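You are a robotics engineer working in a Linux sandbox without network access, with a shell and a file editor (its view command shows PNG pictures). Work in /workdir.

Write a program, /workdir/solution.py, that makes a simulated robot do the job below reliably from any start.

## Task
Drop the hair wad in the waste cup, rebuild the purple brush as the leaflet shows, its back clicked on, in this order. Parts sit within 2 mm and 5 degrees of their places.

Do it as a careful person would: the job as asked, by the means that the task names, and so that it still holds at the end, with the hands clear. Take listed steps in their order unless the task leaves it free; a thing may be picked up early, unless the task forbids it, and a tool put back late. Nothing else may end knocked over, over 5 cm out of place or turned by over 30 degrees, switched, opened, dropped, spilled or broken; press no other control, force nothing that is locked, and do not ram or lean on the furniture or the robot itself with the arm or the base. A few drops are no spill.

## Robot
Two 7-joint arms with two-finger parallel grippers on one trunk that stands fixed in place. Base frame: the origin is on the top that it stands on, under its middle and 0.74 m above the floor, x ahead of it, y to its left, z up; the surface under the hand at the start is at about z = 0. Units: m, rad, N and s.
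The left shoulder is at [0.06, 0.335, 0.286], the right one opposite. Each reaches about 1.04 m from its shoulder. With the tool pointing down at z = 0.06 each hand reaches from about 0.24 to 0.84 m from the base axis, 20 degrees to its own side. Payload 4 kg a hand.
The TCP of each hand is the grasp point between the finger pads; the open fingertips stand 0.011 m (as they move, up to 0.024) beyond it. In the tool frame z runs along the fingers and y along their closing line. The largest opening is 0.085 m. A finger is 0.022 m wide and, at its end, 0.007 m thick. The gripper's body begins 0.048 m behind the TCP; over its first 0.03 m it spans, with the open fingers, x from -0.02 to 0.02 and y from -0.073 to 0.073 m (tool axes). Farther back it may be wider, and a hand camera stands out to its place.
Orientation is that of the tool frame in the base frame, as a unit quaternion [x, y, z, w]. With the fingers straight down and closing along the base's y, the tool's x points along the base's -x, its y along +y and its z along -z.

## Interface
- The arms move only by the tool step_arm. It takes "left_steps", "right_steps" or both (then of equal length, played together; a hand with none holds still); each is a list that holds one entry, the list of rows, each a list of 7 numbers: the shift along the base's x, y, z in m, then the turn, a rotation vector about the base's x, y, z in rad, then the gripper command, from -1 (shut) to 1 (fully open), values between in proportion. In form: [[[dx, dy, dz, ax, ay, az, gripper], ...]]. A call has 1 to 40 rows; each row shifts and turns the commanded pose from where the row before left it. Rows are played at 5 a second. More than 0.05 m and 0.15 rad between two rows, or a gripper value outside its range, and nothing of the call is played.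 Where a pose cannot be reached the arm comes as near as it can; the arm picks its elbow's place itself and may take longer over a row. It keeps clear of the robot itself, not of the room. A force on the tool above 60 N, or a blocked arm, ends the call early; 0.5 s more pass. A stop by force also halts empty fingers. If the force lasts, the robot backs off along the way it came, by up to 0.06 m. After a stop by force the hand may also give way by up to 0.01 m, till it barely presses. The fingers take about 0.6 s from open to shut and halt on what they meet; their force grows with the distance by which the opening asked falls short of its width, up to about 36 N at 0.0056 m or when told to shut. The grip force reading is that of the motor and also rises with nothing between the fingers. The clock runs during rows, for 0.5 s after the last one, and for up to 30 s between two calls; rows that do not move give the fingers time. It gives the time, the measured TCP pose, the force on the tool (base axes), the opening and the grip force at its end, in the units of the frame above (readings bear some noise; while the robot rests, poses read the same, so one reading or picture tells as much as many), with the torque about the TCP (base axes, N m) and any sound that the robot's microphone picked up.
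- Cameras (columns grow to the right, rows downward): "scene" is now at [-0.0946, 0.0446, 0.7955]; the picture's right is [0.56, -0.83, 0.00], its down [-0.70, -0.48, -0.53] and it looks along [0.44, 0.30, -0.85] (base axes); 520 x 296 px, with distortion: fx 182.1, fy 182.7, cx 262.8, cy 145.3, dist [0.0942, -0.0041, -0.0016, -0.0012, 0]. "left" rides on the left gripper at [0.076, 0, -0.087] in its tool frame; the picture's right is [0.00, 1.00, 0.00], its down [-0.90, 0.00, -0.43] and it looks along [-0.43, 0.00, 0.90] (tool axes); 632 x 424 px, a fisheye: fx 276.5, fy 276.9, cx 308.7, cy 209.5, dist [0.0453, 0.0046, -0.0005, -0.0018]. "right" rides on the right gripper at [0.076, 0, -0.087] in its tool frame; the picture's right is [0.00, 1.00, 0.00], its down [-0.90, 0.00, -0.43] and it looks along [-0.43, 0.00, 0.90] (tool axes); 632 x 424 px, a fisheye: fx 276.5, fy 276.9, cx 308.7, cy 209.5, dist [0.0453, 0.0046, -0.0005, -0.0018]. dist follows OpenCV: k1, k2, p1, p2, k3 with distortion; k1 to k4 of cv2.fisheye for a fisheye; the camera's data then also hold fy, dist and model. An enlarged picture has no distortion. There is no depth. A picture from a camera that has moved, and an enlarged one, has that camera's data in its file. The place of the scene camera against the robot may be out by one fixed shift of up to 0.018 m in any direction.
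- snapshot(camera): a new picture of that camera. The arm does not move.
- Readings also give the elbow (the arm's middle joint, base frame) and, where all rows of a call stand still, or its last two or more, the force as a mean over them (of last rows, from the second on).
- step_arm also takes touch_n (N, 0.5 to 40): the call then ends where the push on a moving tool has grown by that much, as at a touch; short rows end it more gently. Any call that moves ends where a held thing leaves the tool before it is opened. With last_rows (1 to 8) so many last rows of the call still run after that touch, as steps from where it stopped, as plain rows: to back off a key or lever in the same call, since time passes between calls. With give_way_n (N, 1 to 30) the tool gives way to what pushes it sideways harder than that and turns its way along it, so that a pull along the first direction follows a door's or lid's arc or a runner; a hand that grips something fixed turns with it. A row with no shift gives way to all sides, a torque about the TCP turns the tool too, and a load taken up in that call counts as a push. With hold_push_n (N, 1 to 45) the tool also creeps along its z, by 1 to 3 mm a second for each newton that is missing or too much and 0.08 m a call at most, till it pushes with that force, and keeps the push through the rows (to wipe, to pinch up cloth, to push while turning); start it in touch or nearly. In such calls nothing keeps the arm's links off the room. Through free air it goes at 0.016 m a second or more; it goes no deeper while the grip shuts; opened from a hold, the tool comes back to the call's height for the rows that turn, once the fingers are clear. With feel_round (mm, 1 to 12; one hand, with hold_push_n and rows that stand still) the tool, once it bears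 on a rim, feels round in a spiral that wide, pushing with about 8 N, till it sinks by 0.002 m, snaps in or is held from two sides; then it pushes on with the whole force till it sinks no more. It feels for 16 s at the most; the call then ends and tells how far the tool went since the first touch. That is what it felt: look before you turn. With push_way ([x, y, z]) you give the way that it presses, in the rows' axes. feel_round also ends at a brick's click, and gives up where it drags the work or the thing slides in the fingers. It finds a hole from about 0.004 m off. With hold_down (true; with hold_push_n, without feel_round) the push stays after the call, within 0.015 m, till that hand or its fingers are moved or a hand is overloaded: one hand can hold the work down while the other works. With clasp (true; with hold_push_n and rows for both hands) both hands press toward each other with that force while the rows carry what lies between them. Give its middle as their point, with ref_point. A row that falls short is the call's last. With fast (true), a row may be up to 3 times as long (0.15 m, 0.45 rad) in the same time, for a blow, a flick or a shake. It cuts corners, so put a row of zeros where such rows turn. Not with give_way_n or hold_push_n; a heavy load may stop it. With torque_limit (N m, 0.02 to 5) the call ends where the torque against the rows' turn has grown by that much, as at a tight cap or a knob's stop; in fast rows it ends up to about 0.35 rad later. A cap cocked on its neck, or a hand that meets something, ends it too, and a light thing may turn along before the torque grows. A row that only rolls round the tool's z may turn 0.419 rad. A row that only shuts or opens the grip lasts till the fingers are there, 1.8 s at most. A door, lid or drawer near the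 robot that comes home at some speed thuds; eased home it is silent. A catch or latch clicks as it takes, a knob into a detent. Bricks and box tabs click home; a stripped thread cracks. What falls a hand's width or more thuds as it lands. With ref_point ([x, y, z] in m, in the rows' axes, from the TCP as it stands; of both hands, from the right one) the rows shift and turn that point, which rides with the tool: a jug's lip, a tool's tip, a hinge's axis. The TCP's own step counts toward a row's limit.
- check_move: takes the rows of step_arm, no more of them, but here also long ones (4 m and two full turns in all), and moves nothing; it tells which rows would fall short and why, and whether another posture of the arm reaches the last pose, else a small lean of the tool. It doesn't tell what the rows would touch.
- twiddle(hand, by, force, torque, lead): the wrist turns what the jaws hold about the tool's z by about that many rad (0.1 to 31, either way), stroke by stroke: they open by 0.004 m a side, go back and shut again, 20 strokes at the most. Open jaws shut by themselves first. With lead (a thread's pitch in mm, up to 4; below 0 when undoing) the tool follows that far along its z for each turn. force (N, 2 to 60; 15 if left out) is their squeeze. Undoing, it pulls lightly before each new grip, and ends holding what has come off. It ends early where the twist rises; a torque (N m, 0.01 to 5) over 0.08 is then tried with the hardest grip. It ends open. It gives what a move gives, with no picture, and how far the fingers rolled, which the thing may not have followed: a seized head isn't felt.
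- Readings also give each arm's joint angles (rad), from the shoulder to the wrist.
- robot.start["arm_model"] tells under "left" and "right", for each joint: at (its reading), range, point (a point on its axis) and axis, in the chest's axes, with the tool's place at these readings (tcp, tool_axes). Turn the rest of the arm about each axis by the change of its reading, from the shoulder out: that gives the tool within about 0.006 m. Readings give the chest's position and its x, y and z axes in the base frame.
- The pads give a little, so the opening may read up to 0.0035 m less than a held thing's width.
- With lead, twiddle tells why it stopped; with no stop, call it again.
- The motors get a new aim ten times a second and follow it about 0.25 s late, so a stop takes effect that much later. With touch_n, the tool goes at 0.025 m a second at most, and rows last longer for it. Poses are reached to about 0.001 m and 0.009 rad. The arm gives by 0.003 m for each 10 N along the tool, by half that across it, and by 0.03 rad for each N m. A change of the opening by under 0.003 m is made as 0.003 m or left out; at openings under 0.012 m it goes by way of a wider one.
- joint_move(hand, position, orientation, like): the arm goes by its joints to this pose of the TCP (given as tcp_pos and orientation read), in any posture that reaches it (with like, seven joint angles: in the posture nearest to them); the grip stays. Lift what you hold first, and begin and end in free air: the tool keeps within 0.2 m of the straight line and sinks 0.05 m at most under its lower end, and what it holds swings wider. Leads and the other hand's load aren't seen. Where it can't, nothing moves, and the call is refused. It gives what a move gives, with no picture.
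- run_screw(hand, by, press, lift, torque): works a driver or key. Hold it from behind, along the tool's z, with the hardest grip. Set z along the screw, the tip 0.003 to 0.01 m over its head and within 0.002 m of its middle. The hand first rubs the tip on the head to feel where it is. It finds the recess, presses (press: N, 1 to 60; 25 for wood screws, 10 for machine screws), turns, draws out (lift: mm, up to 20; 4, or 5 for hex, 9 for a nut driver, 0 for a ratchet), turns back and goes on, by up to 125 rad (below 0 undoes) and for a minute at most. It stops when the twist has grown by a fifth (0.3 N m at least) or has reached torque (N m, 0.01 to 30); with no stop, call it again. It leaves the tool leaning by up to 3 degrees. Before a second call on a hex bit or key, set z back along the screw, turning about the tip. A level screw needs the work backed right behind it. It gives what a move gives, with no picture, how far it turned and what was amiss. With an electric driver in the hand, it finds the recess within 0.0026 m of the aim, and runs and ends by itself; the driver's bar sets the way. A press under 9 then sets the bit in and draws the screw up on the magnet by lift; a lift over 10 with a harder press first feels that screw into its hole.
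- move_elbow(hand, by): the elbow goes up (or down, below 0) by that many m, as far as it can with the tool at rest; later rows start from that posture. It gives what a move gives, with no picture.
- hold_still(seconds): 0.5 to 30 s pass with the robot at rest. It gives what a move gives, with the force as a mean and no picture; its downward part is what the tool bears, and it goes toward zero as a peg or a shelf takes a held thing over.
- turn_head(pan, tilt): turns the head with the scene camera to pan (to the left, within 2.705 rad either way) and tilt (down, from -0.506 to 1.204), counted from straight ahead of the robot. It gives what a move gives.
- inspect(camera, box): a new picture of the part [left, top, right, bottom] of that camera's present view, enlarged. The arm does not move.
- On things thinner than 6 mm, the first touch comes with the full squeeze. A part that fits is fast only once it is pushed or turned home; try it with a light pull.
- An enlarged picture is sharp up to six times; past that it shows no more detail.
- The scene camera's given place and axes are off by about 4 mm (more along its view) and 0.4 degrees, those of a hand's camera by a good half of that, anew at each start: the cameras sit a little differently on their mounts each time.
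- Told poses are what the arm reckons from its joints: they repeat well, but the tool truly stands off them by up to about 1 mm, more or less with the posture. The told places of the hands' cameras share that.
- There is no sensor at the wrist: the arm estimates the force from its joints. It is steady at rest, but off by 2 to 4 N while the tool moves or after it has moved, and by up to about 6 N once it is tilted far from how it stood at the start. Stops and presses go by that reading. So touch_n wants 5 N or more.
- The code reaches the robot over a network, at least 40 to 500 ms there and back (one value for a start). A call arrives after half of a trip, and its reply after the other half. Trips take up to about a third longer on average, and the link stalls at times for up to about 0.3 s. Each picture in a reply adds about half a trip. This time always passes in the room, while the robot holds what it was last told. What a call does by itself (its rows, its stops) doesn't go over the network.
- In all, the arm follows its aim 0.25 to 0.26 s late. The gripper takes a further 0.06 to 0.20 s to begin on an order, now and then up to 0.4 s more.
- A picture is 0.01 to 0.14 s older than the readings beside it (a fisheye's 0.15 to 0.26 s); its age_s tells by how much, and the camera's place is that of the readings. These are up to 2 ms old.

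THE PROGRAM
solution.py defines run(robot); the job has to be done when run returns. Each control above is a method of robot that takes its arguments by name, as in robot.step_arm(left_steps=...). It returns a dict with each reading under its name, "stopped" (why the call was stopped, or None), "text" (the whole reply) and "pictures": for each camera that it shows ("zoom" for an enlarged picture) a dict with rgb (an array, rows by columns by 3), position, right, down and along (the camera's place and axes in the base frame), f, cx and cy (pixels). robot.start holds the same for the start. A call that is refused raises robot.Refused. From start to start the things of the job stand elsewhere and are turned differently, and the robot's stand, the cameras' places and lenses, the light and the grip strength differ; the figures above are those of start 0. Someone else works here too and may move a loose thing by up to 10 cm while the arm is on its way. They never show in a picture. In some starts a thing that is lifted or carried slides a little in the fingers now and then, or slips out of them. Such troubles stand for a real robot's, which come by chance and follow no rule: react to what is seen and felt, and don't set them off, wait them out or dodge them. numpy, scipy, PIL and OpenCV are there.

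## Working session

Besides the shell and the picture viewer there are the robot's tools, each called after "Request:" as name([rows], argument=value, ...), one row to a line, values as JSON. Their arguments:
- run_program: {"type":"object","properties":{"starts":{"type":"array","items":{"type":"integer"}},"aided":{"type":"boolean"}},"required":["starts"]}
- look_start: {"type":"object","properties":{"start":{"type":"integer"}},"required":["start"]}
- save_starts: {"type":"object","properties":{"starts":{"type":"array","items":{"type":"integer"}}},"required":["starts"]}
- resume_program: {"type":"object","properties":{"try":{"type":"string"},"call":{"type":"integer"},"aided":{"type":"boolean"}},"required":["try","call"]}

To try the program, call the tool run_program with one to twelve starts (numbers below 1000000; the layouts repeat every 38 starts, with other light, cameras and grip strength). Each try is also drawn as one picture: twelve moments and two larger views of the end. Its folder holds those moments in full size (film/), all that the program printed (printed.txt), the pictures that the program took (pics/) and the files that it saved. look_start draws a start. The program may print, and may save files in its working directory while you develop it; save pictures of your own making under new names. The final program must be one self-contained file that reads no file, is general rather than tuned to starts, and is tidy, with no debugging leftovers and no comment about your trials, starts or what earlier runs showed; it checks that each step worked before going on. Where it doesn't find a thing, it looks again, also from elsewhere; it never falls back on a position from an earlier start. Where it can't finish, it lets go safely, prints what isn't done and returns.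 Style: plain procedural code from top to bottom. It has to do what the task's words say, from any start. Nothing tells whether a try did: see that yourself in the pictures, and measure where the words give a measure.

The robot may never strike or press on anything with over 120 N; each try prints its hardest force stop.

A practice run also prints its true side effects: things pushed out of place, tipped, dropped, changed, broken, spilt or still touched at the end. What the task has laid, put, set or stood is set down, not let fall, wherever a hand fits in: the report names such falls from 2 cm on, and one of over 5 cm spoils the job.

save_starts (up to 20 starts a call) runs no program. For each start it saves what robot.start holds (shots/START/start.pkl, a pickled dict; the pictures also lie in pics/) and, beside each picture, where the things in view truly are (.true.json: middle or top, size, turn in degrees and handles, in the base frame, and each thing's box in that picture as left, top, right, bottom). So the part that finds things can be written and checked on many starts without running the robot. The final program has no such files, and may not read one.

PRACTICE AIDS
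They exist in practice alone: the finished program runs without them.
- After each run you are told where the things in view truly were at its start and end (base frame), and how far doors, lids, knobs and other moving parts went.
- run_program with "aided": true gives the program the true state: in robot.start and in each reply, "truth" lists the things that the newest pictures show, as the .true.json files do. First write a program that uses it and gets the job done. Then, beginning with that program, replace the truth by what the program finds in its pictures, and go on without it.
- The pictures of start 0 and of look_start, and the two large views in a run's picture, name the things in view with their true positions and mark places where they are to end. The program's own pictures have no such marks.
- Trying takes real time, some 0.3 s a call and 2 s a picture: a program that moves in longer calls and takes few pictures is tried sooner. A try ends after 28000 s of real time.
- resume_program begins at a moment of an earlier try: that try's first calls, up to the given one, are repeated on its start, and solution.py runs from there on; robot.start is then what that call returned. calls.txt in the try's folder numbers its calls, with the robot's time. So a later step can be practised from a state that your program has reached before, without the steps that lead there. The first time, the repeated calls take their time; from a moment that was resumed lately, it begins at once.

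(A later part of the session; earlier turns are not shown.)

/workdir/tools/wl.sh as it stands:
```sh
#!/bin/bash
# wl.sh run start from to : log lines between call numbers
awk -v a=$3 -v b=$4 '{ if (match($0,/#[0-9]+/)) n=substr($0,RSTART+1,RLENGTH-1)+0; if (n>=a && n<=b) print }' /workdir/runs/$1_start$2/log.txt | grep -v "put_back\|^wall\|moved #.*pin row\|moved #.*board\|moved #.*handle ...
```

Request:
run_program(starts=[0,2,10,25,7,19], aided=true)

```text
start 0: the program ran to its end; ended at 303 s after 178 calls; force stops 0; side effects: none; picture: runs/036_start0/film.png
truly, at the start (base frame, m): hair wad middle [0.373, 0.615, 0.051], turned 0.0 degrees; waste cup top [0.33, 0.723, 0.016], turned -90.0 degrees; red brush cushion middle [0.198, 0.26, 0.02], turned 165.0 degrees; pin row middle [0.352, 0.505, 0.027], turned 0.0 degrees; pin row middle [0.352, 0.463, 0.027], turned 0.0 degrees; pin row middle [0.352, 0.421, 0.027], turned 0.0 degrees; pin row middle [0.352, 0.379, 0.027], turned 0.0 degrees; pin row middle [0.352, 0.337, 0.027], turned 0.0 degrees; pin row middle [0.352, 0.295, 0.027], turned 0.0 degrees; pin row middle [0.352, 0.253, 0.027], turned 0.0 degrees; pin row middle [0.352, 0.211, 0.027], turned 0.0 degrees; pin row middle [0.352, 0.169, 0.027], turned 0.0 degrees; pin row middle [0.352, 0.127, 0.027], turned 0.0 degrees; purple brush back middle [0.211, 0.145, 0.019], turned -118.0 degrees; hairbrush middle [0.3, 0.615, 0.029], turned 0.0 degrees; brush leaflet middle [0.578, 0.422, 0.133], turned -91.0 degrees
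truly, at the end (base frame, m): hair wad middle [0.323, 0.727, 0.026], turned -24.0 degrees; waste cup top [0.324, 0.725, 0.016], turned -98.0 degrees; red brush cushion middle [0.198, 0.26, 0.02], turned 165.0 degrees; pin row middle [0.352, 0.505, 0.027], turned 0.0 degrees; pin row middle [0.352, 0.463, 0.027], turned 0.0 degrees; pin row middle [0.352, 0.421, 0.027], turned 0.0 degrees; pin row middle [0.352, 0.379, 0.027], turned 0.0 degrees; pin row middle [0.352, 0.337, 0.027], turned 0.0 degrees; pin row middle [0.352, 0.295, 0.027], turned 0.0 degrees; pin row middle [0.352, 0.253, 0.027], turned 0.0 degrees; pin row middle [0.352, 0.211, 0.027], turned 0.0 degrees; pin row middle [0.352, 0.168, 0.027], turned 0.0 degrees; pin row middle [0.352, 0.127, 0.027], turned 0.0 degrees; purple brush back middle [0.211, 0.145, 0.019], turned -118.0 degrees; hairbrush middle [0.298, 0.615, 0.029], turned 3.0 degrees; waste cup middle [0.324, 0.725, 0.042], turned -98.0 degrees
strip_brush: injected drop
bin_wad: injected drop
return_brush: the brush did not come up
ok True

start 2: the program ran to its end; ended at 288 s after 170 calls; force stops 0; side effects: none; picture: runs/036_start2/film.png
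truly, at the start (base frame, m): hair wad middle [0.423, 0.665, 0.051], turned 0.0 degrees; waste cup top [0.38, 0.773, 0.016], turned -90.0 degrees; red brush cushion middle [0.389, 0.09, 0.014], turned 91.0 degrees; pin row middle [0.402, 0.555, 0.027], turned 0.0 degrees; pin row middle [0.402, 0.513, 0.027], turned 0.0 degrees; pin row middle [0.402, 0.471, 0.027], turned 0.0 degrees; pin row middle [0.402, 0.429, 0.027], turned 0.0 degrees; pin row middle [0.402, 0.387, 0.027], turned 0.0 degrees; pin row middle [0.402, 0.345, 0.027], turned 0.0 degrees; pin row middle [0.402, 0.303, 0.027], turned 0.0 degrees; pin row middle [0.402, 0.261, 0.027], turned 0.0 degrees; pin row middle [0.402, 0.219, 0.027], turned 0.0 degrees; pin row middle [0.402, 0.177, 0.027], turned 0.0 degrees; purple brush back middle [0.275, 0.144, 0.019], turned -92.0 degrees; brush leaflet middle [0.598, 0.564, 0.133], turned -87.0 degrees; purple brush handle middle [0.295, 0.455, 0.043], turned -90.0 degrees
truly, at the end (base frame, m): hair wad middle [0.38, 0.763, 0.026], turned -180.0 degrees; waste cup top [0.382, 0.765, 0.016], turned -92.0 degrees; red brush cushion middle [0.388, 0.081, 0.014], turned 92.0 degrees; pin row middle [0.404, 0.545, 0.027], turned 0.0 degrees; pin row middle [0.403, 0.503, 0.027], turned 0.0 degrees; pin row middle [0.404, 0.462, 0.027], turned 0.0 degrees; pin row middle [0.403, 0.42, 0.027], turned 0.0 degrees; pin row middle [0.403, 0.377, 0.027], turned 0.0 degrees; pin row middle [0.403, 0.335, 0.027], turned 0.0 degrees; pin row middle [0.402, 0.293, 0.027], turned 0.0 degrees; pin row middle [0.402, 0.251, 0.027], turned 0.0 degrees; pin row middle [0.402, 0.209, 0.027], turned 0.0 degrees; pin row middle [0.401, 0.167, 0.027], turned 0.0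 degrees; purple brush back middle [0.274, 0.136, 0.019], turned -92.0 degrees; hairbrush middle [0.351, 0.665, 0.029], turned 0.0 degrees; waste cup middle [0.382, 0.765, 0.042], turned -92.0 degrees
strip_brush: injected drop
bin_wad: injected drop
ok True

start 10: the program ran to its end; ended at 408 s after 229 calls; force stops 0; side effects: none; picture: runs/036_start10/film.png
truly, at the start (base frame, m): hair wad middle [0.423, 0.615, 0.051], turned 0.0 degrees; waste cup top [0.38, 0.723, 0.016], turned -90.0 degrees; red brush cushion middle [0.224, 0.217, 0.018], turned 100.0 degrees; pin row middle [0.402, 0.505, 0.027], turned 0.0 degrees; pin row middle [0.402, 0.463, 0.027], turned 0.0 degrees; pin row middle [0.402, 0.421, 0.027], turned 0.0 degrees; pin row middle [0.402, 0.379, 0.027], turned 0.0 degrees; pin row middle [0.402, 0.337, 0.027], turned 0.0 degrees; pin row middle [0.402, 0.295, 0.027], turned 0.0 degrees; pin row middle [0.402, 0.253, 0.027], turned 0.0 degrees; pin row middle [0.402, 0.211, 0.027], turned 0.0 degrees; pin row middle [0.402, 0.169, 0.027], turned 0.0 degrees; pin row middle [0.402, 0.127, 0.027], turned 0.0 degrees; purple brush back middle [0.255, 0.1, 0.019], turned 140.0 degrees; purple brush handle middle [0.295, 0.405, 0.043], turned -90.0 degrees; brush board middle [0.35, 0.425, 0.023], turned -90.0 degrees
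truly, at the end (base frame, m): hair wad middle [0.382, 0.723, 0.027], turned 179.0 degrees; waste cup top [0.38, 0.723, 0.016], turned -90.0 degrees; red brush cushion middle [0.224, 0.217, 0.018], turned 100.0 degrees; pin row middle [0.402, 0.505, 0.027], turned 0.0 degrees; pin row middle [0.402, 0.463, 0.027], turned 0.0 degrees; pin row middle [0.402, 0.421, 0.027], turned 0.0 degrees; pin row middle [0.402, 0.379, 0.027], turned 0.0 degrees; pin row middle [0.402, 0.337, 0.027], turned 0.0 degrees; pin row middle [0.402, 0.295, 0.027], turned 0.0 degrees; pin row middle [0.402, 0.253, 0.027], turned 0.0 degrees; pin row middle [0.402, 0.211, 0.027], turned 0.0 degrees; pin row middle [0.402, 0.169, 0.027], turned 0.0 degrees; pin row middle [0.402, 0.127, 0.027], turned 0.0 degrees; purple brush back middle [0.255, 0.1, 0.019], turned 140.0 degrees; hairbrush middle [0.35, 0.615, 0.029], turned 0.0 degrees; waste cup middle [0.38, 0.723, 0.042], turned -90.0 degrees
strip_brush: injected drop
bin_wad: injected drop
bin_wad: the left hand missed its grip
bin_wad: no room to grip the wad where it lay
ok True

start 25: the program ran to its end; ended at 278 s after 162 calls; force stops 0; side effects: none; picture: runs/036_start25/film.png
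truly, at the start (base frame, m): hair wad middle [0.291, 0.578, 0.051], turned 179.0 degrees; waste cup top [0.33, 0.723, 0.016], turned -90.0 degrees; red brush cushion middle [0.164, 0.223, 0.017], turned 23.0 degrees; pin row middle [0.352, 0.505, 0.027], turned 0.0 degrees; pin row middle [0.352, 0.463, 0.027], turned 0.0 degrees; pin row middle [0.352, 0.421, 0.027], turned 0.0 degrees; pin row middle [0.352, 0.379, 0.027], turned 0.0 degrees; pin row middle [0.352, 0.337, 0.027], turned 0.0 degrees; pin row middle [0.352, 0.295, 0.027], turned 0.0 degrees; pin row middle [0.352, 0.253, 0.027], turned 0.0 degrees; pin row middle [0.352, 0.211, 0.027], turned 0.0 degrees; pin row middle [0.352, 0.169, 0.027], turned 0.0 degrees; pin row middle [0.352, 0.127, 0.027], turned 0.0 degrees; purple brush back middle [0.202, 0.126, 0.019], turned -175.0 degrees; hairbrush middle [0.363, 0.576, 0.029], turned 179.0 degrees; waste cup middle [0.33, 0.723, 0.042], turned -90.0 degrees
truly, at the end (base frame, m): hair wad middle [0.329, 0.723, 0.027], turned -6.0 degrees; waste cup top [0.33, 0.723, 0.016], turned -90.0 degrees; red brush cushion middle [0.164, 0.223, 0.017], turned 23.0 degrees; pin row middle [0.352, 0.505, 0.027], turned 0.0 degrees; pin row middle [0.352, 0.463, 0.027], turned 0.0 degrees; pin row middle [0.352, 0.421, 0.027], turned 0.0 degrees; pin row middle [0.352, 0.379, 0.027], turned 0.0 degrees; pin row middle [0.352, 0.337, 0.027], turned 0.0 degrees; pin row middle [0.352, 0.295, 0.027], turned 0.0 degrees; pin row middle [0.352, 0.253, 0.027], turned 0.0 degrees; pin row middle [0.352, 0.211, 0.027], turned 0.0 degrees; pin row middle [0.352, 0.169, 0.027], turned 0.0 degrees; pin row middle [0.352, 0.127, 0.027], turned 0.0 degrees; purple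 brush back middle [0.202, 0.126, 0.019], turned -175.0 degrees; hairbrush middle [0.364, 0.575, 0.029], turned 178.0 degrees; waste cup middle [0.33, 0.723, 0.042], turned -90.0 degrees
bin_wad: injected drop
return_brush: injected drop
ok True

start 7: the program ran to its end; ended at 415 s after 270 calls; force stops 0; side effects: none; picture: runs/036_start7/film.png
truly, at the start (base frame, m): hair wad middle [0.373, 0.615, 0.051], turned 0.0 degrees; waste cup top [0.33, 0.723, 0.016], turned -90.0 degrees; red brush cushion middle [0.189, 0.249, 0.02], turned -128.0 degrees; pin row middle [0.352, 0.505, 0.027], turned 0.0 degrees; pin row middle [0.352, 0.463, 0.027], turned 0.0 degrees; pin row middle [0.352, 0.421, 0.027], turned 0.0 degrees; pin row middle [0.352, 0.379, 0.027], turned 0.0 degrees; pin row middle [0.352, 0.337, 0.027], turned 0.0 degrees; pin row middle [0.352, 0.295, 0.027], turned 0.0 degrees; pin row middle [0.352, 0.253, 0.027], turned 0.0 degrees; pin row middle [0.352, 0.211, 0.027], turned 0.0 degrees; pin row middle [0.352, 0.169, 0.027], turned 0.0 degrees; pin row middle [0.352, 0.127, 0.027], turned 0.0 degrees; purple brush back middle [0.202, 0.057, 0.015], turned -79.0 degrees; waste cup middle [0.33, 0.723, 0.042], turned -90.0 degrees; hairbrush middle [0.3, 0.615, 0.029], turned 0.0 degrees
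truly, at the end (base frame, m): hair wad middle [0.331, 0.726, 0.027], turned 0.0 degrees; waste cup top [0.33, 0.723, 0.016], turned -90.0 degrees; red brush cushion middle [0.189, 0.249, 0.02], turned -127.0 degrees; pin row middle [0.352, 0.505, 0.027], turned 0.0 degrees; pin row middle [0.352, 0.463, 0.027], turned 0.0 degrees; pin row middle [0.352, 0.421, 0.027], turned 0.0 degrees; pin row middle [0.352, 0.379, 0.027], turned 0.0 degrees; pin row middle [0.352, 0.337, 0.027], turned 0.0 degrees; pin row middle [0.352, 0.295, 0.027], turned 0.0 degrees; pin row middle [0.353, 0.252, 0.027], turned 0.0 degrees; pin row middle [0.352, 0.211, 0.027], turned 0.0 degrees; pin row middle [0.352, 0.169, 0.027], turned 0.0 degrees; pin row middle [0.352, 0.127, 0.027], turned 0.0 degrees; purple brush back middle [0.202, 0.057, 0.015], turned -79.0 degrees; hairbrush middle [0.3, 0.614, 0.029], turned 0.0 degrees; waste cup middle [0.33, 0.723, 0.042], turned -90.0 degrees
strip_brush: injected drop
strip_brush: stopped in row 12 (left hand): the held thing left the tool; the commanded pose is now the measured one
strip_brush: the brush did not come up
bin_wad: injected drop
bin_wad: the left hand missed its grip
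bin_wad: the wad did not come up
ok True

start 19: the program ran to its end; ended at 329 s after 164 calls; force stops 0; side effects: none; picture: runs/036_start19/film.png
truly, at the start (base frame, m): hair wad middle [0.373, 0.615, 0.051], turned 0.0 degrees; waste cup top [0.33, 0.723, 0.016], turned -90.0 degrees; red brush cushion middle [0.262, 0.026, 0.01], turned -107.0 degrees; pin row middle [0.352, 0.505, 0.027], turned 0.0 degrees; pin row middle [0.352, 0.463, 0.027], turned 0.0 degrees; pin row middle [0.352, 0.421, 0.027], turned 0.0 degrees; pin row middle [0.352, 0.379, 0.027], turned 0.0 degrees; pin row middle [0.352, 0.337, 0.027], turned 0.0 degrees; pin row middle [0.352, 0.295, 0.027], turned 0.0 degrees; pin row middle [0.352, 0.253, 0.027], turned 0.0 degrees; pin row middle [0.352, 0.211, 0.027], turned 0.0 degrees; pin row middle [0.352, 0.169, 0.027], turned 0.0 degrees; pin row middle [0.352, 0.127, 0.027], turned 0.0 degrees; purple brush back middle [0.241, 0.166, 0.019], turned 60.0 degrees; hairbrush middle [0.3, 0.615, 0.029], turned 0.0 degrees; waste cup middle [0.33, 0.723, 0.042], turned -90.0 degrees
truly, at the end (base frame, m): hair wad middle [0.33, 0.721, 0.026], turned -176.0 degrees; waste cup top [0.33, 0.723, 0.016], turned -90.0 degrees; red brush cushion middle [0.263, 0.026, 0.01], turned -107.0 degrees; pin row middle [0.352, 0.505, 0.027], turned 0.0 degrees; pin row middle [0.352, 0.462, 0.027], turned 0.0 degrees; pin row middle [0.352, 0.421, 0.027], turned 0.0 degrees; pin row middle [0.352, 0.379, 0.027], turned 0.0 degrees; pin row middle [0.352, 0.337, 0.027], turned 0.0 degrees; pin row middle [0.352, 0.295, 0.027], turned 0.0 degrees; pin row middle [0.352, 0.253, 0.027], turned 0.0 degrees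; pin row middle [0.352, 0.211, 0.027], turned 0.0 degrees; pin row middle [0.352, 0.169, 0.027], turned 0.0 degrees; pin row middle [0.352, 0.127, 0.027], turned 0.0 degrees; purple brush back middle [0.241, 0.166, 0.019], turned 60.0 degrees; hairbrush middle [0.3, 0.615, 0.029], turned 0.0 degrees; waste cup middle [0.33, 0.723, 0.042], turned -90.0 degrees
strip_brush: injected drop
bin_wad: injected drop
ok True
```

```bash
cd /workdir; W=170 tools/wl.sh 036 0 140 178 | grep -v "search" | tail -16; echo; W=170 tools/wl.sh 036 2 38 140 | grep -v "search" | head -32; echo;  W=170 tools/wl.sh 036 7 60 110 | grep -v "search" | head -22
```

```text
   moved #145 hair wad [0.29, 0.719, 0.17] [0.323, 0.727, 0.026] -24.0 171
#147 t254 wad_in_cup True T[([323, 727, 26], -24.0, 171)]
#147 t254 bin_wad None
#151 t262 find_brush [427.9 -31.3 14.0] y0.0 t0.0 T[([426, -31, 17], 0.0, 0)]
#152 t262 best_grasp brush of 132: ('left', 1.5, '[415.9 -31.3 28.9] y-0.0 t180.0', 0.009)
#156 t270 close_on left [416.0 -31.9 29.2] y0.0 t180.0 w0.0197 cost 1.5 q[ 0.7  0.8 -0.1]
  #157 stop stopped in row 7 (left hand): the held thing left the tool;  [0.4168, -0.0319, 0.059] 0.0 0.2509
#157 SETBACK in return_brush the brush did not come up 
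   moved #162 hairbrush [0.426, -0.031, 0.017] [0.423, -0.033, 0.017] 0.0 0
#162 t276 find_brush [424.9 -33.3 14.0] y-2.0 t0.0 T[([423, -33, 17], 0.0, 0)]
#163 t276 best_grasp brush of 132: ('left', 2.3, '[392.9 -32.2 28.9] y-2.0 t180.0', 0.009)
#167 t284 close_on left [392.1 -32.2 29.5] y-2.1 t179.5 w0.0211 cost 2.3 q[ 0.8  0.8 -0.1]
#173 t298 set_down left [269.2 614.0 41.5] y-0.1 t179.5
   moved #177 hairbrush [0.423, -0.033, 0.017] [0.298, 0.615, 0.029] 3.0 0
#177 t301 find_brush [299.0 615.0 26.0] y3.0 t0.0 T[([298, 615, 29], 3.0, 0)]
#177 t301 return_brush None

#39 t0 INJECT brush 0.3 [337.8 357.9 95.1] y0.0 t179.6
#39 SETBACK in strip_brush injected drop 
   moved #43 hair wad [0.423, 0.665, 0.051] [0.428, 0.451, 0.069] -3.0 10
#43 t79 free_spot [ 0.474 -0.04   0.   ]
   moved #46 hairbrush [0.35, 0.665, 0.029] [0.352, 0.453, 0.058] -3.0 10
#58 t99 find_brush [350.8 451.7 52.3] y-8.7 t8.5 T[([352, 453, 58], -3.0, 10)]
#59 t99 best_grasp brush of 132: ('left', 1.1, '[341.2 453.2 68.7] y-8.7 t171.5', 0.009)
#63 t108 close_on left [342.2 456.3 70.2] y-7.5 t171.8 w0.0205 cost 1.1 q[-0.1  0.5  0.4]
#69 t122 set_down left [462.5 -36.7 30.4] y1.3 t179.7
   moved #73 hair wad [0.428, 0.451, 0.069] [0.548, -0.035, 0.039] 2.0 0
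   moved #73 red brush cushion [0.389, 0.09, 0.014] [0.388, 0.081, 0.014] 92.0 10
   moved #73 purple brush back [0.275, 0.144, 0.019] [0.274, 0.136, 0.019] -92.0 0
   moved #73 hairbrush [0.352, 0.453, 0.058] [0.475, -0.037, 0.017] 2.0 0
#73 t124 find_brush [476.3 -36.9 14.0] y0.0 t0.0 T[([475, -37, 17], 2.0, 0)]
#75 t126 wad_on True 0.84
#80 t139 close_on right [454.4 -37.5 30.7] y179.7 t155.3 w0.0196 cost 2.7 q[ 0.5  0.8 -0.5]
#84 t146 close_on left [549.1 -36.4 48.4] y-0.2 t179.7 w0.0493 cost 0.0 q[0.8 1.  0.3]
  #85 heard pop
#88 t158 strip_brush None
  #91 heard thud
#91 t0 INJECT wad 0.69 [321.7 623.1 186.8] y0.1 t179.9
#91 SETBACK in bin_wad injected drop 
   moved #95 hair wad [0.548, -0.035, 0.039] [0.334, 0.605, 0.022] -8.0 171
#107 t183 wad_in_cup False T[([334, 605, 22], -8.0, 171)]
#129 t220 locate wad [333.3 605.8 23.8] y-8.9 t12.5 T[([334, 605, 22], -8.0, 171)]
#130 t220 best_grasp wad of 520: ('left', 3.1, '[353.3 602.7 38.0] y171.1 t165.0', 0.03)
#134 t236 close_on left [353.5 602.0 38.3] y170.7 t165.1 w0.046 cost 3.1 q[-0.7  0.6  0.4]
   moved #140 hair wad [0.334, 0.605, 0.022] [0.341, 0.766, 0.191] -180.0 158

#63 t107 close_on left [290.0 267.9 56.9] y-1.0 t166.0 w0.0192 cost 1.0 q[0.7 0.6 0.7]
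  #66 heard thud
  #66 stop stopped in row 12 (left hand): the held thing left the tool; [0.4189, -0.0312, 0.0634] 0.0 0.2499
#67 SETBACK in strip_brush stopped in row 12 (left hand): the held thing left the tool; the commanded pose is now the measured one 
   moved #71 hair wad [0.371, 0.287, 0.064] [0.465, -0.039, 0.039] 0.0 0
   moved #71 hairbrush [0.298, 0.273, 0.046] [0.392, -0.039, 0.017] 0.0 0
#71 t118 free_spot [ 0.424 -0.151  0.   ]
  #73 elbow left [1.314, -0.157, 1.679, 1.963, 0.175, 1.166, 0.304]
#82 t132 find_brush [393.3 -39.5 14.0] y0.0 t0.0 T[([392, -39, 17], 0.0, 0)]
#83 t132 best_grasp brush of 132: ('left', 1.5, '[381.3 -39.5 28.9] y-0.0 t180.0', 0.009)
#87 t139 close_on left [381.1 -39.8 29.5] y0.2 t179.9 w0.0196 cost 1.5 q[1.1 0.8 0.4]
  #88 stop stopped in row 6 (left hand): the held thing left the tool;  [0.3817, -0.0398, 0.0538] 0.0 0.2499
#88 SETBACK in strip_brush the brush did not come up 
#92 t144 free_spot [ 0.424 -0.031  0.   ]
#96 t146 find_brush [393.3 -38.5 14.0] y-2.0 t0.0 T[([392, -38, 17], -1.0, 0)]
#97 t146 best_grasp brush of 132: ('left', 2.3, '[361.4 -37.3 28.9] y-2.0 t180.0', 0.009)
#101 t154 close_on left [360.8 -37.9 29.5] y-2.2 t179.7 w0.0216 cost 2.3 q[1.2 0.8 0.4]
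#107 t164 set_down left [391.1 -31.5 29.5] y-0.2 t179.7
```

```bash
cd /workdir; ls; ls src tools; wc -l src/*.py
```

```text
__pycache__
pics
runs
shots
solution.py
src
src_ctx2
src_ctx3
src_ctx4
src_ctx5
src_ctx6
src_ctx7
start0
tools
view
src:
a_base.py
b2_comb.py
b_see.py
c_plan.py
d_wad.py
dev.py
e_parts.py
f_rows.py
g_main.py
x1.py
x10.py
x2.py
x3.py
x4.py
x5.py
x6.py
x7.py
x8.py
x9.py
x_survey.py
xa.py
xb.py
xc.py
xd.py
xdrop.py
xlib.py
xmain.py

tools:
build.sh
cal1.py
cal2.py
cat.py
col.py
e1.py
e2.py
e3.py
e4.py
e5.py
e6.py
e7.py
ed.py
explib.py
kin.py
ld.py
mock.py
mont.py
motion.py
names.py
rect.py
rl.sh
t1.py
t10.py
t11.py
t12.py
t13.py
t14.py
t15.py
t16.py
t17.py
t18.py
t19.py
t2.py
t20.py
t21.py
t22.py
t23.py
t24.py
t25.py
t26.py
t3.py
t4.py
t5.py
t6.py
t7.py
t8.py
t9.py
toy.py
vis.py
wb.py
wl.sh
  250 src/a_base.py
   59 src/b2_comb.py
  340 src/b_see.py
  412 src/c_plan.py
  109 src/d_wad.py
   79 src/dev.py
  163 src/e_parts.py
  144 src/f_rows.py
   48 src/g_main.py
   18 src/x1.py
   28 src/x10.py
   19 src/x2.py
   21 src/x3.py
   24 src/x4.py
   15 src/x5.py
    6 src/x6.py
    7 src/x7.py
   33 src/x8.py
   21 src/x9.py
   11 src/x_survey.py
    7 src/xa.py
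   16 src/xb.py
   13 src/xc.py
    7 src/xd.py
   24 src/xdrop.py
    5 src/xlib.py
   26 src/xmain.py
 1905 total
```

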